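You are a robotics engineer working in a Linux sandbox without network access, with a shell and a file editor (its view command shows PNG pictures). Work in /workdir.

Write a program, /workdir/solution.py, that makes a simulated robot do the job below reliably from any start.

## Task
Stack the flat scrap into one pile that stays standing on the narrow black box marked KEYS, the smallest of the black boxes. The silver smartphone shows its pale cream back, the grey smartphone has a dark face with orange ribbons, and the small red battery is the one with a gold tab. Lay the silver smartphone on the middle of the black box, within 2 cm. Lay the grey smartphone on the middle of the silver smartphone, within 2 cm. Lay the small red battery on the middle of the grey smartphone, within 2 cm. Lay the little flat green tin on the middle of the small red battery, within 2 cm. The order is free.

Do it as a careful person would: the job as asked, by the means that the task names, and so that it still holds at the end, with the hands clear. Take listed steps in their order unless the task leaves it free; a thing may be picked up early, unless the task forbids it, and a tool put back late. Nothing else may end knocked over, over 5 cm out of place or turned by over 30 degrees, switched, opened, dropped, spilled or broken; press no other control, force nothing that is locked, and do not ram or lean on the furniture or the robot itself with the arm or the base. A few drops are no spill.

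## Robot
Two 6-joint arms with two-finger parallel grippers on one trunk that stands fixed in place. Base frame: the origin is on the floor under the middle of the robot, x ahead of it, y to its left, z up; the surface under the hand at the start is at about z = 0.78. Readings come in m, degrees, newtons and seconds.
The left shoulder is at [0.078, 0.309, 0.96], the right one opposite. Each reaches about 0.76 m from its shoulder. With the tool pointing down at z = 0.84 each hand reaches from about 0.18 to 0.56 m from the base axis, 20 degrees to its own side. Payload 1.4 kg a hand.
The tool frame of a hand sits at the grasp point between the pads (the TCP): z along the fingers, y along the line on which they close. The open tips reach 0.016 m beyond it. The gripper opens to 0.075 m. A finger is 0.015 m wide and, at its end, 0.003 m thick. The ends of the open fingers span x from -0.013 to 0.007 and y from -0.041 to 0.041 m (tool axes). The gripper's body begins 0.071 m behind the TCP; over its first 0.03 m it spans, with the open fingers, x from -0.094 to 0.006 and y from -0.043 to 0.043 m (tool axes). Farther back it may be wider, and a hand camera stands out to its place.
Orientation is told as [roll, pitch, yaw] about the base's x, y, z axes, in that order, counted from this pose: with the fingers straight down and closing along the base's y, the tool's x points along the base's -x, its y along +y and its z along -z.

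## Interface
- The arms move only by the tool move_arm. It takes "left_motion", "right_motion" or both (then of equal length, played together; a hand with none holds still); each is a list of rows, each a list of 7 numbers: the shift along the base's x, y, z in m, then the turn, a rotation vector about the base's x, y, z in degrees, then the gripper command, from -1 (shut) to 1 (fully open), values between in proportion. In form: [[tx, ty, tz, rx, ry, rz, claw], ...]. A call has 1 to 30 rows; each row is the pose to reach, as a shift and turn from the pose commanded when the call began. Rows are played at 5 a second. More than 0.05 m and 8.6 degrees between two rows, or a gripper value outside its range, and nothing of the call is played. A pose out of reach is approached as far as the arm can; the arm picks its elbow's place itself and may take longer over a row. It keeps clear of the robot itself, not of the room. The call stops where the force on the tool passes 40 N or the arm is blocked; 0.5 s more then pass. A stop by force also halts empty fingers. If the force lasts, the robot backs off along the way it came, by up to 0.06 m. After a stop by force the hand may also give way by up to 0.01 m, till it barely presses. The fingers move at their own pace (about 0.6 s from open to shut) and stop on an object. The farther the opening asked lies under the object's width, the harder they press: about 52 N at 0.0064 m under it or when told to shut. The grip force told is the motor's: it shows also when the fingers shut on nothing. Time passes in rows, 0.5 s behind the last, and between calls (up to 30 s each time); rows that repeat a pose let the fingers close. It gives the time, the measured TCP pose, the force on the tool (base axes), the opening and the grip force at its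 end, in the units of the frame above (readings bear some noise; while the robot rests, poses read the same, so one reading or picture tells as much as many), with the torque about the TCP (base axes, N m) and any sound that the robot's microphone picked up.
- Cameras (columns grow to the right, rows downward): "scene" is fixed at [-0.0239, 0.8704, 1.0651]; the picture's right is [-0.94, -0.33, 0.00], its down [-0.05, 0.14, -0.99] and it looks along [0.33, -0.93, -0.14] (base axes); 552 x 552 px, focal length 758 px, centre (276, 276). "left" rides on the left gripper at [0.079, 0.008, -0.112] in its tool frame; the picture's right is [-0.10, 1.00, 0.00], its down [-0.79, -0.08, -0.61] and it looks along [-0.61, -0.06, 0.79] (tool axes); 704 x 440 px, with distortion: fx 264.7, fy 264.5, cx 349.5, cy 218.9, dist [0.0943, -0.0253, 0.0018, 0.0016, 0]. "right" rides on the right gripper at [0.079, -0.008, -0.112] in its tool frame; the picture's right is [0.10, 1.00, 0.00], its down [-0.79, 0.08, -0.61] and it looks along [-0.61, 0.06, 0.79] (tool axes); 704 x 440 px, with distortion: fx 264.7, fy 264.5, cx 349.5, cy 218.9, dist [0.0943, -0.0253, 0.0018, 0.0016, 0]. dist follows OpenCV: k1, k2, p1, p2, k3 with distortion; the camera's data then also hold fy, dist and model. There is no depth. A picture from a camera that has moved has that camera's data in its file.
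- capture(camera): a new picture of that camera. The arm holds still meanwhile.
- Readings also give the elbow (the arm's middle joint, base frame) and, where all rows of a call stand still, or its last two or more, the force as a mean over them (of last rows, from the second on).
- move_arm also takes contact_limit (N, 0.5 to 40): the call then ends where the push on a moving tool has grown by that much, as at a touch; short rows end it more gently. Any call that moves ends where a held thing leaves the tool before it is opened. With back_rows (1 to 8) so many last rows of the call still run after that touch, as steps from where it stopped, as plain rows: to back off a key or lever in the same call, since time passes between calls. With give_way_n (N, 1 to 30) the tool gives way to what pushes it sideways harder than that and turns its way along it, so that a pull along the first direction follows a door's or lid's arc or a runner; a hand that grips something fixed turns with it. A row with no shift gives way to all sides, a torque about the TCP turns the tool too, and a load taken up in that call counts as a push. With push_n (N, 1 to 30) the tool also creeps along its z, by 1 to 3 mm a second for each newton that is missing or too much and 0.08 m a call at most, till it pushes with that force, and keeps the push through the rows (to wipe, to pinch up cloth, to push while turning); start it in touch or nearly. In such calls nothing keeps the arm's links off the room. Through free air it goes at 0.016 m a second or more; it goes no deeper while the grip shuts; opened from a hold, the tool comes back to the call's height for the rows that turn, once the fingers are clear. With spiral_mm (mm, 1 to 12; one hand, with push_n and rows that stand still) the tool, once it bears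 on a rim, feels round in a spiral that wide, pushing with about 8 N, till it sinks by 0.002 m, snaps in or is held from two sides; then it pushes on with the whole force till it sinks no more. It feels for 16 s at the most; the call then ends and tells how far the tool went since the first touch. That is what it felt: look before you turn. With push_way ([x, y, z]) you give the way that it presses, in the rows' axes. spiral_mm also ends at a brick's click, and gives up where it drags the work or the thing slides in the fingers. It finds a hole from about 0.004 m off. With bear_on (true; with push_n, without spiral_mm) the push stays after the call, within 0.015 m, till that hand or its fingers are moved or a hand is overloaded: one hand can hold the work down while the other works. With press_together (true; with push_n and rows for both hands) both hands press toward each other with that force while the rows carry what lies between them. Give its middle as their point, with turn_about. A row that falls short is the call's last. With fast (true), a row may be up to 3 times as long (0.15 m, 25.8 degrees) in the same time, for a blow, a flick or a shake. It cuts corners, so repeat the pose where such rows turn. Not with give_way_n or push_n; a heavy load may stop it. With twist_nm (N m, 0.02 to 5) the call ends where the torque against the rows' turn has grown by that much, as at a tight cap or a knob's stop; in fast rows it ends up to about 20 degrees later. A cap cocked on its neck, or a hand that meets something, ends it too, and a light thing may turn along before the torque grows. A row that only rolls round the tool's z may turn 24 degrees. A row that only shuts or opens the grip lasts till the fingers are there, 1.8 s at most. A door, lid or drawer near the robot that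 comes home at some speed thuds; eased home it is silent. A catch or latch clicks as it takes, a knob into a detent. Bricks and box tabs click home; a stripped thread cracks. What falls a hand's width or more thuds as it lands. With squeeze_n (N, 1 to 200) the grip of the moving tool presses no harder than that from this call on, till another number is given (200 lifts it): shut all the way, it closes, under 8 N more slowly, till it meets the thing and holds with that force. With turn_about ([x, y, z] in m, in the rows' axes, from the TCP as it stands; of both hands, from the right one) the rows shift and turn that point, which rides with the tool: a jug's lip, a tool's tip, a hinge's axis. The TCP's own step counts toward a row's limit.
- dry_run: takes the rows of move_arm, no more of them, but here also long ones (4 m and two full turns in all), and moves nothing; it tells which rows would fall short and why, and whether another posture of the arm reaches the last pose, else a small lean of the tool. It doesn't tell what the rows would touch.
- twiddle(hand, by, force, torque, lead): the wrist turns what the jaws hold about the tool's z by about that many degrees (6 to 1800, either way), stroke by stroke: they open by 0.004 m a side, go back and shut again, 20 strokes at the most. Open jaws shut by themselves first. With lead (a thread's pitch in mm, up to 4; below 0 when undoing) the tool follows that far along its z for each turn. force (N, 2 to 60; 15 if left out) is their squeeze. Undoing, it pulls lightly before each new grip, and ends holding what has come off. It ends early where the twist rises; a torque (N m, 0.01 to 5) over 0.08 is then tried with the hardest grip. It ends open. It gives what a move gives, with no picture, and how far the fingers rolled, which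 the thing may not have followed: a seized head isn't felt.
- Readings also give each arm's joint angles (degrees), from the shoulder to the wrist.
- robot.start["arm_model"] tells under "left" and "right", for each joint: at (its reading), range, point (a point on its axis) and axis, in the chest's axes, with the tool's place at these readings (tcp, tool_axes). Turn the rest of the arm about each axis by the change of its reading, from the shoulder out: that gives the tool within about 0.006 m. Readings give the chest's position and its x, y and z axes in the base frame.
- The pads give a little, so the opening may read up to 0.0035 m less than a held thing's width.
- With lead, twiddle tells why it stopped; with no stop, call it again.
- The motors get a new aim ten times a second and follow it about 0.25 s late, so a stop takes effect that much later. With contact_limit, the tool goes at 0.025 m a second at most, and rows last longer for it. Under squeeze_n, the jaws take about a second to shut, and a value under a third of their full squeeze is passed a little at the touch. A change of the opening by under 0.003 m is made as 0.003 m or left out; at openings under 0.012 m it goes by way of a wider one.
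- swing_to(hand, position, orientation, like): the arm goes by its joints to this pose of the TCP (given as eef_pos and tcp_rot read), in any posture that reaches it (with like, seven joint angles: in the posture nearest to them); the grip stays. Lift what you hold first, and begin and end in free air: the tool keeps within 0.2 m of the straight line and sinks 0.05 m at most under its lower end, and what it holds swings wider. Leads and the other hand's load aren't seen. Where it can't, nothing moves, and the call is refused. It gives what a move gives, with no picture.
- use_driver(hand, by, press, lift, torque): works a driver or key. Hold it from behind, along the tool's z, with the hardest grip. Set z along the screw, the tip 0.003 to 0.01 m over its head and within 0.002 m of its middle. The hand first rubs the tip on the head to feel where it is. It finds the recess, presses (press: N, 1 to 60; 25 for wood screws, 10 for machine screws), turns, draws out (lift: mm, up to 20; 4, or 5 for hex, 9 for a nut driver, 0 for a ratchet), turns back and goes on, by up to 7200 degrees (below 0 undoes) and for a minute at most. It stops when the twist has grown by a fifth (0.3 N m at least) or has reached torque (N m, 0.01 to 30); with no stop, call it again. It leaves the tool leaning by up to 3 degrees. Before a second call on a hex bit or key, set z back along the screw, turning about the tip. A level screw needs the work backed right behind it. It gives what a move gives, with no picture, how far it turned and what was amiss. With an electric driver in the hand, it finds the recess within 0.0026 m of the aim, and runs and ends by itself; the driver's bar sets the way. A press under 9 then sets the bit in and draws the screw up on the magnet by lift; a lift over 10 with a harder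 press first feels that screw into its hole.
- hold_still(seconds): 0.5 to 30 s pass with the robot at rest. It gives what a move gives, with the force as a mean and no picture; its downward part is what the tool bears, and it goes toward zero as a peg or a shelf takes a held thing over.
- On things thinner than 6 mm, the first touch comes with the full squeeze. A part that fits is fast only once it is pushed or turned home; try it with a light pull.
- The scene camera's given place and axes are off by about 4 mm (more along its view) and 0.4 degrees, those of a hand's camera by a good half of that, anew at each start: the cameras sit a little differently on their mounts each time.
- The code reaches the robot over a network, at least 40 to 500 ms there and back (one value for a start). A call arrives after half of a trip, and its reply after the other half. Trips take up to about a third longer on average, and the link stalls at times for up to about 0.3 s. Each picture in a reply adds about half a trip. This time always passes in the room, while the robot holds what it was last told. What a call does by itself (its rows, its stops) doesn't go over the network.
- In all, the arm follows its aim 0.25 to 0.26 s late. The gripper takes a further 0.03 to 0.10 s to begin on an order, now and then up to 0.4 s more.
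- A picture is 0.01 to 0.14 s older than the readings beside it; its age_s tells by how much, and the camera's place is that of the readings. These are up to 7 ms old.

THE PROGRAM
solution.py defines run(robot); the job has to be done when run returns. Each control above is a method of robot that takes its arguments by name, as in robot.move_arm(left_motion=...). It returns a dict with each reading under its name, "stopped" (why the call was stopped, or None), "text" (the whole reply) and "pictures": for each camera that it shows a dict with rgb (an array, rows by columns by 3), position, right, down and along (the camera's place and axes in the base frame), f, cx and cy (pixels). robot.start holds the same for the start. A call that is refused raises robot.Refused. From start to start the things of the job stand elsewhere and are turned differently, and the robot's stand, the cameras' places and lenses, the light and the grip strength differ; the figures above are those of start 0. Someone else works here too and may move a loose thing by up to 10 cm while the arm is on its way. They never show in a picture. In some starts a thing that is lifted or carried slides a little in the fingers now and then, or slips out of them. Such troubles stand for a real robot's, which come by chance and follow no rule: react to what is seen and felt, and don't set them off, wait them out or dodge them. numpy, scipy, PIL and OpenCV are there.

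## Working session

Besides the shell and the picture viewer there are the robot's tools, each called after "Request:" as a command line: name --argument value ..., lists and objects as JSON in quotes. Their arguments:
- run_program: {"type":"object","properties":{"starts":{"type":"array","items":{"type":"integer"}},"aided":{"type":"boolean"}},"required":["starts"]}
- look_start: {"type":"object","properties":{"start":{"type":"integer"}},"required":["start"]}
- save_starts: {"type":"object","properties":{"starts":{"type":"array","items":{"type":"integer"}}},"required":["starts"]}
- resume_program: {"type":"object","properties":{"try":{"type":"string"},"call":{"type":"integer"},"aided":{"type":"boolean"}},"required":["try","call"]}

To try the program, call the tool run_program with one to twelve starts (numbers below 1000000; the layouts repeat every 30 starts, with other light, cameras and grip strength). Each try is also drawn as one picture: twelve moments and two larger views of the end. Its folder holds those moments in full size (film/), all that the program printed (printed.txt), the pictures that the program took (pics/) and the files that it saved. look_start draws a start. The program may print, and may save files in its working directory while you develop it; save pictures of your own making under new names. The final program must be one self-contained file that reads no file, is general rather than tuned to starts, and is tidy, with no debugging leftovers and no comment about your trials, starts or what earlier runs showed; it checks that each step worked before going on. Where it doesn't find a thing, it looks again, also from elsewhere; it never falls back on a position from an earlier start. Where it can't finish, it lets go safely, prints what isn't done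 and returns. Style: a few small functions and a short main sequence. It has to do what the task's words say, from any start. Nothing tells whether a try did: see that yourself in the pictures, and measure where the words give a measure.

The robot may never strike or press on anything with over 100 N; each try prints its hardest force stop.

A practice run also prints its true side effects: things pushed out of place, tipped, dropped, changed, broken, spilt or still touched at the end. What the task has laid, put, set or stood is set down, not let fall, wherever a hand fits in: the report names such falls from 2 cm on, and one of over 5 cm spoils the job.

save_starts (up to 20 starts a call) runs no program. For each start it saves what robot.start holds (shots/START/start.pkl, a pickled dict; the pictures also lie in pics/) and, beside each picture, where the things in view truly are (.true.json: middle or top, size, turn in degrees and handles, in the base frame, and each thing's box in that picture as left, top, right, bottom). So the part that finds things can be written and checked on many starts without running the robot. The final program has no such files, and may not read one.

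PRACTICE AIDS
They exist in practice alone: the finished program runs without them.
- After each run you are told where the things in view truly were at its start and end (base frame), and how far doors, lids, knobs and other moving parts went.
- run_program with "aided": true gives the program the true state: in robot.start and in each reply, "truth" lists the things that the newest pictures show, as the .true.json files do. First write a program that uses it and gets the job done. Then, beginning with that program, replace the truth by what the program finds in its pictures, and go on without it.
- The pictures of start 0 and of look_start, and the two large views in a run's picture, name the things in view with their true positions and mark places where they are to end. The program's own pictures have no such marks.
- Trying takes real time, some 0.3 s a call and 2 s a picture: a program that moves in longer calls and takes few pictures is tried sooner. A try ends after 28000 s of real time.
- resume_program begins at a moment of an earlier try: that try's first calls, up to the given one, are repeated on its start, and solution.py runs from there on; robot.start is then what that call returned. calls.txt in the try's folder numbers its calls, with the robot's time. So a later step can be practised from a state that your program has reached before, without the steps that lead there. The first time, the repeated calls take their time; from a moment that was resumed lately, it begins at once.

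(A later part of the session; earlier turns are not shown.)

View /workdir/s166.png

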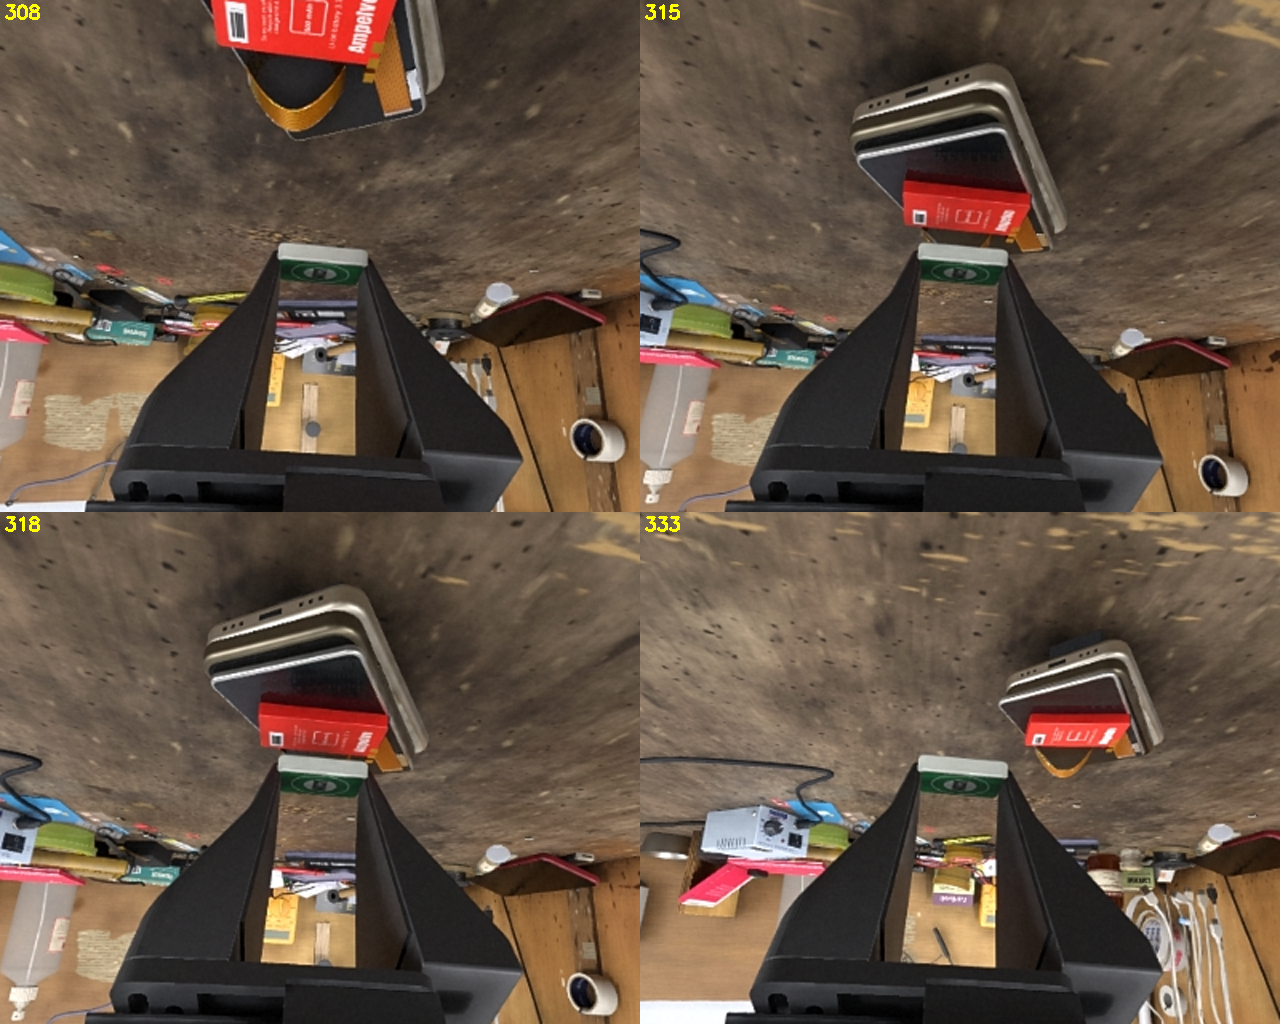

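```bash
cd /workdir && wc -l main.py && sed -n 1,330p main.py
```

```text
979 main.py
"""Stacks two phones, a battery and a tin on the narrow black box.

The arms' readings are off by degrees, so every hand picture is located against the wood grain of
the bench, and the things are found in it by fitting small painted models of them.
Poses are 4 x 4 matrices in the base frame; a thing's pose is that of the middle of its top face.
"""
import contextlib
import functools
import itertools
from dataclasses import dataclass, replace
from operator import itemgetter

import cv2
import numpy as np
from scipy.interpolate import interp1d
from scipy.optimize import least_squares
from scipy.spatial.transform import Rotation

BENCH = 0.78
PILE = ["box", "silver phone", "grey phone", "battery", "tin"]
IN_PARTS = ["box", "silver phone", "phone body", "display", "battery", "tin"]  # the grey phone's display lies loose
SIZE = {"box": (0.056, 0.024, 0.020), "silver phone": (0.094, 0.052, 0.008),
        "grey phone": (0.090, 0.050, 0.0095), "phone body": (0.090, 0.050, 0.007), "display": (0.085, 0.049, 0.0025),
        "battery": (0.044, 0.024, 0.005), "tin": (0.029, 0.021, 0.006)}
BELOW = dict(zip(PILE[1:], PILE)) | {"display": "phone body"}
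SHIFTS = {"battery": (0.007, 0.011)}  # off the middle, away from the grey phone's arched ribbon
LEEWAY = {"silver phone": 0.007, "grey phone": 0.008, "battery": 0.017, "tin": 0.008}  # from the middle
FAINT, SEEN, PLAIN = 0.25, 0.5, 0.68  # likeness that will do for a thing felt in the hand, for any, and beyond doubt


class Setback(Exception):
    """A step did not go as planned."""


# ---------------------------------------------------------------- geometry

def frame(position, turn=np.eye(3)):
    pose = np.eye(4)
    pose[:3, :3], pose[:3, 3] = turn, position
    return pose


def level(x, y, z, yaw=0):
    return frame([x, y, z], Rotation.from_euler("z", yaw, degrees=True).as_matrix())


def apply(pose, points):
    return points @ pose[:3, :3].T + pose[:3, 3]


def nudge(pose, step):
    """The pose shifted by step[:3] and turned by the rotation vector step[3:]."""
    return frame(pose[:3, 3] + step[:3], Rotation.from_rotvec(step[3:]).as_matrix() @ pose[:3, :3])


def offset(pose, origin):
    """The step that nudges origin to pose."""
    turn = Rotation.from_matrix(pose[:3, :3] @ origin[:3, :3].T)
    return np.r_[pose[:3, 3] - origin[:3, 3], turn.as_rotvec()]


def raised(pose, height):
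    return level(0, 0, height) @ pose


def apart(a, b):
    return np.linalg.norm(a[:2, 3] - b[:2, 3])


def heading(pose):
    return np.degrees(np.arctan2(pose[1, 0], pose[0, 0]))


def differ(a, b):
    step = offset(a, b)
    return np.linalg.norm(step[:3]) > 0.008 or np.linalg.norm(step[3:]) > 0.15


def mesh(xs, ys, z):
    return np.dstack(np.meshgrid(xs, ys, [z], indexing="ij")).astype(np.float32)


inv, first_item = np.linalg.inv, itemgetter(0)


# ---------------------------------------------------------------- the hand's shape

DOWN = np.diag([-1.0, 1.0, -1.0])
WIDE, BITE = 0.075, 0.008  # the full opening, and how far under a thing's width the fingers press with full force
TIP = np.array([0.007, 0, 0.016])
FINGER = [(0.016, -0.004, 0.003), (-0.004, -0.024, 0.005), (-0.022, -0.044, 0.009),
          (-0.042, -0.094, 0.022), (-0.071, -0.094, 0.024)]  # z, x of the back edge, thickness


def hand_pose(position, yaw=0, lean=0, roll=0):
    return frame(position, Rotation.from_euler("ZYX", [yaw, -lean, roll], degrees=True).as_matrix() @ DOWN)


def finger_points(opening, side):
    zs = np.linspace(FINGER[-1][0], FINGER[0][0], 23)
    z, back, thick = np.array(FINGER[::-1]).T
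    return np.array([(x, side * (opening / 2 + y), h)
                     for h in zs for x in np.linspace(TIP[0], np.interp(h, z, back), 7)
                     for y in (0, np.interp(h, z, thick))])


@functools.cache
def hand_points(opening):
    camera = np.array(list(itertools.product((0.065, 0.093), (-0.022, 0.022), (-0.126, -0.098))))
    return np.vstack([finger_points(opening, -1), finger_points(opening, 1), camera])


def tip_height(hand):
    return apply(hand, TIP)[2] - BENCH


# ---------------------------------------------------------------- locating the pictures

SIFT = cv2.SIFT_create(2500, contrastThreshold=0.02, enable_precise_upscale=True)
MAP = mesh(np.arange(0.15, 0.75, 0.001), np.arange(-0.55, 0.5, 0.001), BENCH)


def masked_blur(image, mask, sigma):
    return cv2.GaussianBlur(image * mask, None, sigma) / np.maximum(cv2.GaussianBlur(mask, None, sigma), 1e-3)


class View:
    """A hand picture, the pose it was taken from, and the part of it that the hand leaves free."""

    def __init__(self, picture, arm):
        self.picture, self.mount = picture, arm.mount
        self.read, self.pose = arm.read_pose() @ inv(arm.mount), arm.pose() @ inv(arm.mount)
        self.free = np.zeros(picture["rgb"].shape[:2], np.uint8)
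        self.free[:int(picture["cy"] + 0.25 * picture["fy"])] = 1
        for side in (-1, 1):
            finger = finger_points(arm.gap(), side)
            for part in (finger[finger[:, 2] > -0.025], finger[finger[:, 2] < -0.02]):
                self.hide(apply(self.hand(), part))
        self.find_grain()

    def hand(self):
        return self.pose @ self.mount

    def project(self, points):
        p = self.picture
        x, y, z = np.moveaxis(apply(inv(self.pose).astype(np.float32), points.astype(np.float32)), -1, 0)
        x, y = x / np.maximum(z, 1e-3), y / np.maximum(z, 1e-3)
        k1, k2, p1, p2 = map(float, p["dist"][:4])
        r2 = np.minimum(x * x + y * y, 2.6)
        bend = 1 + r2 * (k1 + k2 * r2) + 2 * p1 * y + 2 * p2 * x
        return np.stack([(x * bend + p2 * r2) * p["f"] + p["cx"], (y * bend + p1 * r2) * p["fy"] + p["cy"]], -1)

    def hide(self, points):
        hull = cv2.convexHull(self.project(points).round().astype(np.int32))
        cv2.fillConvexPoly(self.free, hull, 0)
        cv2.polylines(self.free, [hull], True, 0, 9)

    def sample(self, points):
        """The colours seen at a grid of points, and which of the points are in free view."""
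        pixels = self.project(points).astype(np.float32)
        return (cv2.remap(self.picture["rgb"], pixels, None, cv2.INTER_LINEAR),
                cv2.remap(self.free, pixels, None, cv2.INTER_NEAREST) > 0)

    def find_grain(self):
        rgb, seen = self.sample(MAP)
        grey = np.log(cv2.cvtColor(rgb, cv2.COLOR_RGB2GRAY).astype(np.float32) + 8)
        grain = (grey - masked_blur(grey, seen.astype(np.float32), 8)) * seen
        grain = np.clip(128 + 400 * grain, 0, 255).astype(np.uint8)
        spots = SIFT.detect(grain, cv2.erode(seen.astype(np.uint8), np.ones((7, 7), np.uint8)))
        spots = list({spot.pt: spot for spot in spots}.values())
        for spot in spots:
            spot.angle = 0
        spots, self.marks = SIFT.compute(grain, spots)
        places = np.array([(spot.pt[1], spot.pt[0], 0) for spot in spots]).reshape(-1, 3) * 0.001 + MAP[0, 0]
        self.rays = apply(inv(self.pose), places)


def on_bench(camera, rays):
    ways = rays @ camera[:3, :3].T
    return camera[:2, 3] + ways[:, :2] * (BENCH - camera[2, 3]) / ways[:, 2:]


def shared_rays(a, b):
    """The rays of two views that meet the same specks of the bench, or None."""
    if min(len(a.rays), len(b.rays)) < 12:
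        return None
    pairs = [p for p, q in cv2.BFMatcher().knnMatch(a.marks, b.marks, 2) if p.distance < 0.8 * q.distance]
    rays_a, rays_b = a.rays[[p.queryIdx for p in pairs]], b.rays[[p.trainIdx for p in pairs]]
    at_a, at_b = on_bench(a.pose, rays_a), on_bench(b.pose, rays_b)
    near = np.flatnonzero(np.linalg.norm(at_a - at_b, axis=1) < 0.09)
    if len(near) < 12:
        return None
    good = near[cv2.findHomography(at_a[near], at_b[near], cv2.RANSAC, 0.0015)[1].ravel() > 0]
    return (rays_a[good], rays_b[good]) if len(good) >= 12 else None


def align(views, fixed=()):
    """Corrects the views' poses till all agree on the bench. Returns the specks that they share."""
    every = [*views, *fixed]
    links = [(i, j, rays) for i in range(len(views)) for j in range(i + 1, len(every))
             if (rays := shared_rays(every[i], every[j]))]
    if not links:
        return np.zeros((0, 2))
    doubt = np.tile([0.004] * 3 + [0.07] * 3, len(views))

    def misfit(steps):
        poses = [nudge(v.read, s) for v, s in zip(views, steps.reshape(-1, 6))] + [v.pose for v in fixed]
        gaps = [(on_bench(poses[i], a) - on_bench(poses[j], b)) / (poses[i][2, 3] + poses[j][2, 3] - 2 * BENCH)
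                for i, j, (a, b) in links]
        return np.r_[steps / doubt, np.vstack(gaps).ravel() / 0.0015]

    first = np.concatenate([offset(v.pose, v.read) for v in views])
    steps = first + least_squares(lambda more: misfit(first + more), 0 * first, loss="soft_l1", x_scale=doubt,
                                  max_nfev=30).x
    for view, step in zip(views, steps.reshape(-1, 6)):
        view.pose = nudge(view.read, step)
    return np.vstack([on_bench(every[i].pose, a) for i, _, (a, _) in links])


# ---------------------------------------------------------------- the things' looks (millimetres)

def outline(length, width, radius, at=(0, 0, 0)):
    angles = np.radians([quarter * 90 + a for quarter in range(4) for a in (0, 30, 60, 90)])
    corners = np.repeat([(1, 1), (-1, 1), (-1, -1), (1, -1)], 4, axis=0) * [length / 2 - radius, width / 2 - radius]
    return np.c_[corners + radius * np.c_[np.cos(angles), np.sin(angles)], np.zeros(16)] + at


def slab(top, depth, colour, side_colour):
    foot = top - [0, 0, depth]
    return [(side_colour, np.array([foot[i - 1], foot[i], top[i], top[i - 1]])) for i in range(16)] + [(colour, top)]


def side_labels(colour, x0, x1, y, z0, z1):
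    label = np.array([[x0, -y, z0], [x1, -y, z0], [x1, -y, z1], [x0, -y, z1]], float)
    return [(colour, label), (colour, label * [-1, -1, 1])]


def ribbon(colour, line, width):
    half = np.array([width / 2, 0, 0])
    strips = [np.array([a - half, a + half, b + half, b - half]) for a, b in zip(line, line[1:])]
    return [(colour, face) for strip in strips for face in (strip, strip[::-1])]


def moved(pose, faces):
    return [(colour, apply(pose, face)) for colour, face in faces]


WOOD, ORANGE = (95, 80, 65), (190, 115, 30)
ARCH = np.linspace([-19, -2.5, 0], [-11, 24.5, 0], 9) + np.outer(np.sin(np.linspace(0, np.pi, 9)), [0, 0, 14.5])
DISPLAY = moved(level(-2.5, 0, 0, -3), slab(outline(85, 49, 3), 2, (165, 165, 165), (200, 200, 200))
                + [((35, 39, 46), outline(82.5, 46.5, 2)), (ORANGE, outline(39, 9.6, 0, (-20.5, -16, 0)))]
                + ribbon(ORANGE, ARCH, 10))
BODY = slab(outline(90, 50, 6), 7, (150, 141, 123), (65, 58, 49)) + [((35, 35, 35), outline(85.6, 45.6, 5))]
FACES = {
    "box": slab(outline(56, 24, 0), 20, (62, 64, 70), (26, 27, 30))
    + [((140, 140, 140), outline(18, 5, 0, (-5, 6.5, 0))), ((90, 91, 95), outline(36, 9, 0, (-3, -2.5, 0)))]
    + side_labels((65, 65, 65), -22, 6, 12, -14, -6) + side_labels((110, 110, 115), 12, 24, 12, -16, -4),
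    "silver phone": slab(outline(94, 52, 7), 8, (215, 200, 178), (130, 115, 95))
    + [((45, 45, 48), outline(14, 14, 3, (35, 13.5, 0)))],
    "grey phone": moved(level(0, 0, -2.5), BODY) + DISPLAY,
    "phone body": BODY,
    "display": DISPLAY,
    "battery": slab(outline(44, 24, 0.5), 5, (230, 60, 52), (185, 35, 30))
    + [((215, 190, 190), outline(5.6, 11.5, 0, (16, 4.3, 0))), ((240, 190, 185), outline(4, 16, 0, (-15.7, 0, 0)))],
    "tin": slab(outline(29.5, 21.5, 2.5), 6, (190, 200, 195), (160, 160, 155))
    + [((50, 155, 95), outline(27.5, 19.5, 1.5)), ((190, 205, 200), outline(10, 10, 5))],
}


def paint(faces, eye, half):
    """A model as it shows from the eye on the plane of its top, and the area that it covers there."""
    rgb = np.full((6 * half[0] + 3, 6 * half[1] + 3, 3), WOOD, np.uint8)
    area = np.zeros(rgb.shape[:2], np.uint8)
    for colour, face in faces:
        flat = eye[:2] + (face[:, :2] - eye[:2]) * eye[2] / (eye[2] - face[:, 2:])
        if cv2.contourArea(flat.astype(np.float32), True) > 0:
            corners = [((flat + half)[:, ::-1] * 3 + 1).round().astype(np.int32)]
            cv2.fillPoly(rgb, corners, colour)
            cv2.fillPoly(area, corners, 1)
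    area = cv2.dilate(area[1::3, 1::3], cv2.getStructuringElement(cv2.MORPH_ELLIPSE, (11, 11)))
    return cv2.resize(rgb, area.shape[::-1], interpolation=cv2.INTER_AREA), area > 0


def contrast(rgb, seen, fine, coarse):
    """Local differences of brightness and hue, which outlast a change of light."""
    mix = np.float32([[1 / 3, 1 / 3, 1 / 3], [1.5, -1.5, 0], [1, 1, -2]])
    tones = cv2.transform(cv2.log(rgb.astype(np.float32) + 20), mix)
    mask = np.dstack([seen] * 3).astype(np.float32)
    return np.tanh((masked_blur(tones, mask, fine) - masked_blur(tones, mask, coarse)) / 0.25) * mask


def unit(values):
    return values.ravel() / (np.linalg.norm(values) + 1e-6)


# ---------------------------------------------------------------- finding the things

LYING, LOOSE = (0, 1, 5), range(6)  # the ways in which a fit may move a model


def fit_once(views, name, pose, ways, blur):
    half = (np.array(SIZE[name][:2]) * 500 + SIZE[name][2] * 1000 + 10).astype(int)
    grid = mesh(np.arange(-half[0], half[0] + 1), np.arange(-half[1], half[1] + 1), 0) / 1000
    steps = np.diag([0.0004] * 3 + [0.015] * 3)[list(ways)]
    parts, wanted = [], []
    for view in views:
        rgb, area = paint(FACES[name], apply(inv(pose), view.pose[:3, 3]) * 1000, half)
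        seen = view.sample(apply(pose, grid))[1]
        if (seen & area).sum() > 0.5 * area.sum():
            parts.append((view, seen, seen & area))
            wanted.append(unit(contrast(rgb, seen, *blur)[seen & area]))
    if not parts:
        return 0, pose
    wanted = np.concatenate(wanted)

    def shown(step):
        points = apply(pose @ nudge(np.eye(4), step), grid)
        return np.concatenate([unit(contrast(v.sample(points)[0], seen, *blur)[used]) for v, seen, used in parts])

    for _ in range(5):
        now = shown(np.zeros(6))
        likeness = now @ wanted / len(parts)
        slopes = np.array([shown(step) - shown(-step) for step in steps]).T / 2
        change = np.clip(np.linalg.lstsq(slopes, wanted / max(likeness, 0.5) - now, rcond=None)[0], -5, 5)
        pose = pose @ nudge(np.eye(4), change @ steps)
        if abs(change).max() < 0.2:
            break
    return likeness, pose
```

```bash
cd /workdir && sed -n 330,680p main.py
```

```text
def fit(views, name, pose, ways=LYING):
    """How well a thing's model matches near this pose at best, and where."""
    for blur in (2, 7), (1, 4), (1, 4):
        likeness, pose = fit_once(views, name, pose, ways, blur)
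    return likeness * (pose[2, 3] > BENCH), pose


def guesses(views, name, front, near, reach=1):
    """The likeliest few poses of a thing behind the bench's front edge, level with a pose and within reach of it."""
    def summed(image, kernel):
        return cv2.filter2D(image, -1, kernel, borderType=cv2.BORDER_CONSTANT)

    grid = mesh(front + np.arange(0, 0.42, 0.002), np.arange(-0.42, 0.42, 0.002), near[2, 3])
    total, weights = np.zeros(grid.shape, np.float32), np.full(grid.shape[:2], 1e-6, np.float32)
    for view in views:
        rgb, seen = view.sample(grid)
        weight = seen / np.linalg.norm(grid - view.pose[:3, 3], axis=2) ** 3
        total += contrast(rgb, seen, 0.8, 4) * weight[..., None]
        weights += weight
    top = total / weights[..., None]
    half = np.full(2, 2 * int(np.hypot(*SIZE[name][:2]) * 250 + 4))
    scores = []
    for yaw in range(0, 360, 10):
        rgb, area = paint(moved(level(0, 0, 0, yaw), FACES[name]), np.array([0, 0, 1e4]), half)
        model, area = (contrast(rgb, np.ones_like(area), 1.6, 8) * area[..., None])[::2, ::2], area[::2, ::2]
        match = sum(summed(top[..., c], model[..., c]) for c in range(3))
        energy = summed((top ** 2).sum(2), area.astype(np.float32)) + 0.015 * area.sum()
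        scores.append(match / np.linalg.norm(model) / np.sqrt(energy))
    scores = np.array(scores) * (np.linalg.norm(grid - near[:3, 3], axis=2) < reach)
    for _ in range(8):
        k, i, j = np.unravel_index(scores.argmax(), scores.shape)
        scores[np.arange(k - 3, k + 4) % 36, max(i - 5, 0):i + 6, max(j - 5, 0):j + 6] = 0
        yield level(*grid[i, j], 10 * k)


def better(old, new, margin):
    return new if new[0] > old[0] + margin else old


def locate(views, name, searches, least=SEEN):
    """A thing's pose, from one set of guesses after the other till it shows plainly; None if it isn't seen."""
    best = 0, None
    for poses in searches:
        found = max((fit(views, name, pose) for pose in poses), key=first_item)
        if 0.2 < found[0] < PLAIN:
            found = better(found, fit(views, name, found[1], LOOSE), 0.15)
        best = better(best, found, 0.03)
        if best[0] >= PLAIN:
            break
    return best[1] if best[0] > least else None


def body_under(display):
    """A guess at the pose of the grey phone's body, where the display hides it."""
    x, y, z = display[:3, 3]
    return level(x, y, max(z - SIZE["display"][2], BENCH + SIZE["phone body"][2]), heading(display))


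# ---------------------------------------------------------------- the arms

class Arm:
    """One arm, commanded in true poses: it keeps the error of its readings as last seen."""

    def __init__(self, robot, name, side):
        self.robot, self.name, self.side = robot, name, side
        self.base = np.array([0.06, 0.3 * side, 0.96])
        self.reply = robot.start
        self.error, self.opening, self.pinch = np.zeros(6), WIDE, None
        self.height_doubt = 0.008  # of the finger tips, till they have felt the bench
        camera = robot.start["pictures"][name]
        axes = Rotation.from_matrix(np.array([camera[k] for k in ("right", "down", "along")]).T).as_matrix()
        self.mount = inv(frame(camera["position"], axes)) @ self.read_pose()  # the hand in its camera's frame

    def read_pose(self):
        roll, pitch, yaw = self.reply[self.name + "_tcp_rot"]
        return hand_pose(self.reply[self.name + "_eef_pos"], yaw, -pitch, roll)

    def pose(self):
        return nudge(self.read_pose(), self.error)

    def gap(self):
        return self.reply[self.name + "_opening"]

    def view(self):
        return View(self.robot.capture(camera=self.name)["pictures"][self.name], self)

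    def correct(self, shift):
        """Takes note that the fingers lie this far from where the hand's camera puts them."""
        self.mount = self.mount @ frame(shift @ self.pose()[:3, :3])
        self.error[:3] += shift

    def strains(self, pose):
        """How near the arm is to full stretch, the wrist's bend, full fold and the wrist's twist; 1 is the limit."""
        pose = nudge(pose, -self.error)
        wrist = apply(pose, np.array([-0.044, 0, -0.166])) - self.base
        radius = np.linalg.norm(wrist[:2])
        out = wrist[:2] / radius
        pitch = np.arctan2(pose[2, 2], pose[:2, 2] @ out)
        r, z = radius - 0.02 - 0.074 * np.cos(pitch), wrist[2] - 0.074 * np.sin(pitch)
        stretch = np.hypot(r, z) / 0.516
        bend = np.degrees(np.arctan2(z, r) - np.arccos(min(stretch, 1)) - pitch)
        twist = np.degrees(np.arccos(np.clip(pose[:3, 0] @ np.r_[out * np.sin(pitch), -np.cos(pitch)], -1, 1)))
        return (stretch - 0.88) / 0.105, (bend - 80) / 19, (0.3 - stretch) / 0.1, (twist - 94) / 15

    def within_reach(self, pose):
        """The pose, drawn in toward the arm's base as far as the reach needs."""
        inward = unit(self.base[:2] - pose[:2, 3])
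        nearer = (level(*(inward * d), 0) @ pose for d in np.arange(0, 0.2, 0.002))
        return next((p for p in nearer if max(self.strains(p)[:2]) <= 1), pose)

    def coordinates(self, pose):
        """Position, yaw, lean and roll, with the yaw counted the way round that the wrist can go."""
        yaw, pitch, roll = Rotation.from_matrix(pose[:3, :3] @ DOWN).as_euler("ZYX", degrees=True)
        x, y, _ = pose[:3, 3] - self.base
        back = np.degrees(np.arctan2(y, x)) - 180
        return np.r_[pose[:3, 3], back + (yaw - back) % 360, -pitch, roll]

    def check(self, reply):
        """Takes a call's readings: it must have run through, and gripping fingers must have kept their gap."""
        self.reply = reply
        if self.pinch and abs(self.gap() - self.pinch) > 0.0009:
            self.pinch = None
            raise Setback(f"the {self.name} hand has lost its hold")
        if reply["stopped"]:
            raise Setback(f"the {self.name} arm stopped: {reply['stopped']}")

    def play(self, poses):
        """Plays poses as steps from where the hand is now."""
        steps = [offset(pose, self.pose()) for pose in poses]
        lead_in = int(max(np.linalg.norm(steps[0][:3]) / 0.045, np.linalg.norm(steps[0][3:]) / 0.14))
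        steps[:1] = np.linspace(0, steps[0], lead_in + 2)[1:]
        rows = [[*s[:3], *np.degrees(s[3:]), 2 * self.opening / WIDE - 1] for s in steps]
        try:
            self.check(self.robot.move_arm(**{self.name + "_motion": rows}))
        except self.robot.Refused as refusal:
            raise Setback(f"a move was refused: {refusal}")

    def rest(self):
        """Waits till the arm has stopped swaying."""
        for _ in range(8):
            before = self.pose()
            self.check(self.robot.hold_still(seconds=0.5))
            if np.linalg.norm(offset(self.pose(), before)[:3]) < 0.0005:
                break

    def move(self, goal, pace):
        """Eases along a straight line, which is bent inward where it leaves the reach."""
        line = np.linspace(self.coordinates(self.pose()), self.coordinates(goal), 20)
        line[1:, :3] = [self.within_reach(hand_pose(p[:3], *p[3:]))[:3, 3] for p in line[1:]]
        steps = np.diff(line, axis=0)
        along = np.cumsum(np.maximum(np.linalg.norm(steps[:, :3], axis=1) / pace, abs(steps[:, 3:]).sum(1) / 7) + 1e-6)
        path, rows = interp1d(np.r_[0, along / along[-1]], line, axis=0), np.pi / 2 * along[-1]
        legs = int(rows / 26) + 1
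        shares = np.sin(np.linspace(0, np.pi / 2, int(rows / legs) + 2)[1:]) ** 2
        for leg in range(legs):
            self.play([hand_pose(p[:3], *p[3:]) for p in path((leg + np.r_[shares, 1]) / legs)])

    def settle(self, goal):
        """Moves to a pose and takes up what the soft joints leave over."""
        goal = self.within_reach(goal)
        for _ in range(4):
            self.move(goal, 0.012)
            rest = offset(goal, self.pose())
            if np.linalg.norm(rest[:3]) < 0.0015 and np.linalg.norm(rest[3:]) < 0.012:
                break

    def travel(self, goal, height, opening=None):
        """Goes up and over the goal, with the finger tips at least this high above the bench."""
        def aloft(pose):
            return raised(pose, max(0, height - tip_height(pose)))

        start = aloft(self.pose())
        for _ in range(3):
            if start[2, 3] - self.pose()[2, 3] > 0.005:
                self.move(start, 0.015)
        self.opening = opening or self.opening
        if goal is not None:
            self.move(aloft(goal), 0.03)
        self.rest()

    def lower(self, goal, depth):
        """Sinks to this pose and up to depth beyond. If it comes to bear on something, it eases off and says so."""
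        push = 0
        while (height := self.pose()[2, 3] - goal[2, 3]) > -depth:
            force = self.reply[self.name + "_wrist_force"][2]
            if push >= np.clip(0.004 + 2 * height, 0.004, 0.02) or push and force > 7:
                self.play([raised(self.pose(), push)] * 2)
                return True
            step = np.clip(height / 2.5, 0.002, 0.006)
            free = height > 0.004 and not push
            self.play([raised(goal, height - step) if free else raised(self.pose(), -step)] * 2)
            push = push + step if self.pose()[2, 3] - goal[2, 3] > height - 0.3 * step else 0
        return False

    def lift(self, height):
        """Rises in steps so short that the joints' friction can't draw the hand sideways."""
        start = self.pose()
        for _ in range(20):
            risen = self.pose()[2, 3] - start[2, 3]
            if risen >= height:
                break
            self.play([raised(start, risen + np.clip(height, 0.0012, 0.004))] * 2)

    def set_opening(self, opening):
        self.opening, self.pinch = opening, None
        self.play([self.pose()] * 6)

    def park(self):
        rest = hand_pose([0.28, 0.42 * self.side, 0.98])
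        if apart(self.pose(), rest) > 0.05:
            self.travel(rest, 0.1)


# ---------------------------------------------------------------- planning

LEANS = {0: 0, 10: 0.5, 20: 1, 30: 1.5, 38: 3.2, 45: 5}  # degrees, and what each costs
RIBBON, RIBBON_WIDTH = level(-0.017, 0.012, 0.0145, -20), 0.009  # the crown of the arch on the display


@dataclass
class Grip:
    name: str
    arm: Arm
    pose: np.ndarray  # of the hand, in the thing's frame
    width: float
    opening: float
    cost: float


def grips(name, arms):
    """The ways to pinch a thing at its middle, the finger tips level with its underside; the display by its ribbon."""
    length, width, depth = SIZE[name]
    spot, turns = level(0, 0, -depth), range(0, 360, 90 if length < 0.06 else 180)
    if name == "display":
        spot, width = RIBBON @ level(0, 0, -0.0095, 107), RIBBON_WIDTH
    for arm, turn, lean, play in itertools.product(arms, turns, LEANS, (0.022, 0.012)):
        hand = hand_pose([0, 0, 0], 0, lean)
        pose = spot @ level(0, 0, 0, turn) @ frame([-0.005, 0, 0] - apply(hand, TIP)) @ hand
        across = length if turn % 180 else width
        yield Grip(name, arm, pose, across, across + play, LEANS[lean] + turn % 180 / 180 + 1.5 * (play < 0.02))


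def blocks(things, but):
    """The other things as upright blocks: pose of the top, and half length and width."""
    for name, pose in things.items():
        if name != but:
            yield pose, np.array(SIZE[name][:2]) / 2
            if name in ("grey phone", "display"):
                yield pose @ RIBBON, np.array([RIBBON_WIDTH / 2, 0.015])


def face_points(name, z, margin=0):
    return mesh(*(np.linspace(-1, 1, 15) * (size / 2 + margin) for size in SIZE[name][:2]), z)


def clearance(things, name, points):
    """How far points in a thing's frame keep from whatever stands higher than its underside."""
    pose = things[name]
    gaps = [np.linalg.norm(np.maximum(np.c_[abs(p[:, :2]) - half, p[:, 2]], 0), axis=1).min()
            for top, half in blocks(things, name) if top[2, 3] > pose[2, 3] - SIZE[name][2] + 0.003
            for p in [apply(inv(top) @ pose, points.reshape(-1, 3))]]
    return min(gaps, default=1)


def headroom(things, name):
    """How far sideways a thing keeps from whatever lies on it or hangs over it."""
    above = {n: pose for n, pose in things.items() if pose[2, 3] - SIZE[n][2] > things[name][2, 3] - 0.003}
    return clearance(above | {name: things[name]}, name, face_points(name, 0)) if above else 1


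def grip_cost(things, grip, least_room=0.002):
    """How awkward a grip is where its thing lies: infinite if the hand doesn't reach or fit, or can't lift it out."""
    strain = max(0, *grip.arm.strains(raised(things[grip.name] @ grip.pose, 0.015)))
    if strain > 1:
        return np.inf
    hand = apply(grip.pose, hand_points(grip.opening))
    room = min(clearance(things, grip.name, hand), headroom(things, grip.name) - 0.002)
    return np.inf if room < least_room else grip.cost + 4 * strain ** 2 + 500 * max(0.008 - room, 0)


def takeable(things, ways):
    return [grip for grip in ways if grip_cost(things, grip) < np.inf]


def lies_on_pile(things, name, leeway):
    x, y, z = (inv(things[BELOW[name]]) @ things[name])[:3, 3]
    return np.hypot(x, y) < leeway and abs(z - SIZE[name][2]) < 0.004 and things[name][2, 2] > 0.99


def piled(things):
    """The names of the things that lie on the pile, from the box up; the last one only if it is well centred."""
    names = list(itertools.takewhile(lambda n: n in things and (n == "box" or lies_on_pile(things, n, 0.019)), PILE))
    return names[:-1] if names[1:] and not lies_on_pile(things, names[-1], LEEWAY[names[-1]]) else names


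def pile_goal(things, name, shift=0, turn=0):
    return things[BELOW[name]] @ level(shift, -0.2 * shift, SIZE[name][2], turn)


def crowding(things, name, ways):
    """How awkward a pile that goes on from this thing would make it to take the later things near it."""
    cost = 0
    for later in PILE[PILE.index(name) + 1:]:
        if later in things and apart(things[later], things[name]) < 0.13:
            cost += min(grip_cost(things, grip, 0.006) for grip in ways[later])
        things = things | {later: pile_goal(things, later)}
    return cost


def pile_goals(things, name, ways):
    """The poses that a thing can have on the pile, each with a cost that favours the middle, room and lying in line."""
    line = things["box" if name == "grey phone" else BELOW[name]][:3, 0]
    for shift, turn in itertools.product(SHIFTS.get(name, [0]), range(0, 360, 15)):
        after = things | {name: pile_goal(things, name, shift, turn)}
        room = clearance(after, name, face_points(name, -SIZE[name][2]))
        if room > 0.006:
            cost = 400 * shift + 2 * abs(after[name][:3, 1] @ line) + 300 * max(0.011 - room, 0)
            yield cost + crowding(after, name, ways), after[name]


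def stacking_goals(things, name, ways):
    """Where a thing belongs, with costs: on the pile, or for the display on the phone's body, the same way round."""
    if name != "display":
        return pile_goals(things, name, ways)
    return [(0, pile_goal(things, name, 0, 180 * (things[name][:3, 0] @ things[BELOW[name]][:3, 0] < 0)))]


def free_spots(things, name, front):
    """Poses on the open bench, clear of the other things and the pile, each with a cost that favours the middle."""
    def radius(n):
        return np.hypot(*SIZE["silver phone" if n == "box" else n][:2]) / 2

    spots = [level(front + x, y, BENCH + SIZE[name][2])
             for x in np.arange(0.015 + radius(name), 0.27 - radius(name), 0.02) for y in np.arange(-0.3, 0.25, 0.02)]
    spots = [spot for spot in spots
             if all(apart(spot, pose) > radius(name) + radius(n) + 0.01 for n, pose in things.items() if n != name)]
    spots = sorted(((10 * apart(spot, level(0.3, 0, 0)), spot) for spot in spots), key=first_item)
    turns = [heading(things[name])] if name == "display" else range(0, 360, 45)
    return [(cost, spot @ level(0, 0, 0, turn)) for cost, spot in spots[:40:2] for turn in turns]


def cheapest(options):
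    """The option of least finite cost, or None."""
    return min((option for option in options if option[0] < np.inf), key=first_item, default=None)


def deliveries(things, ways, goals):
    """For each of the grips that can lay its thing at one of the goals: the cost, the grip and that goal."""
    goals = [(cost, goal) for cost, goal in goals if cost < np.inf]
    best = (cheapest((cost + grip_cost(things | {grip.name: goal}, grip), grip, goal) for cost, goal in goals)
```

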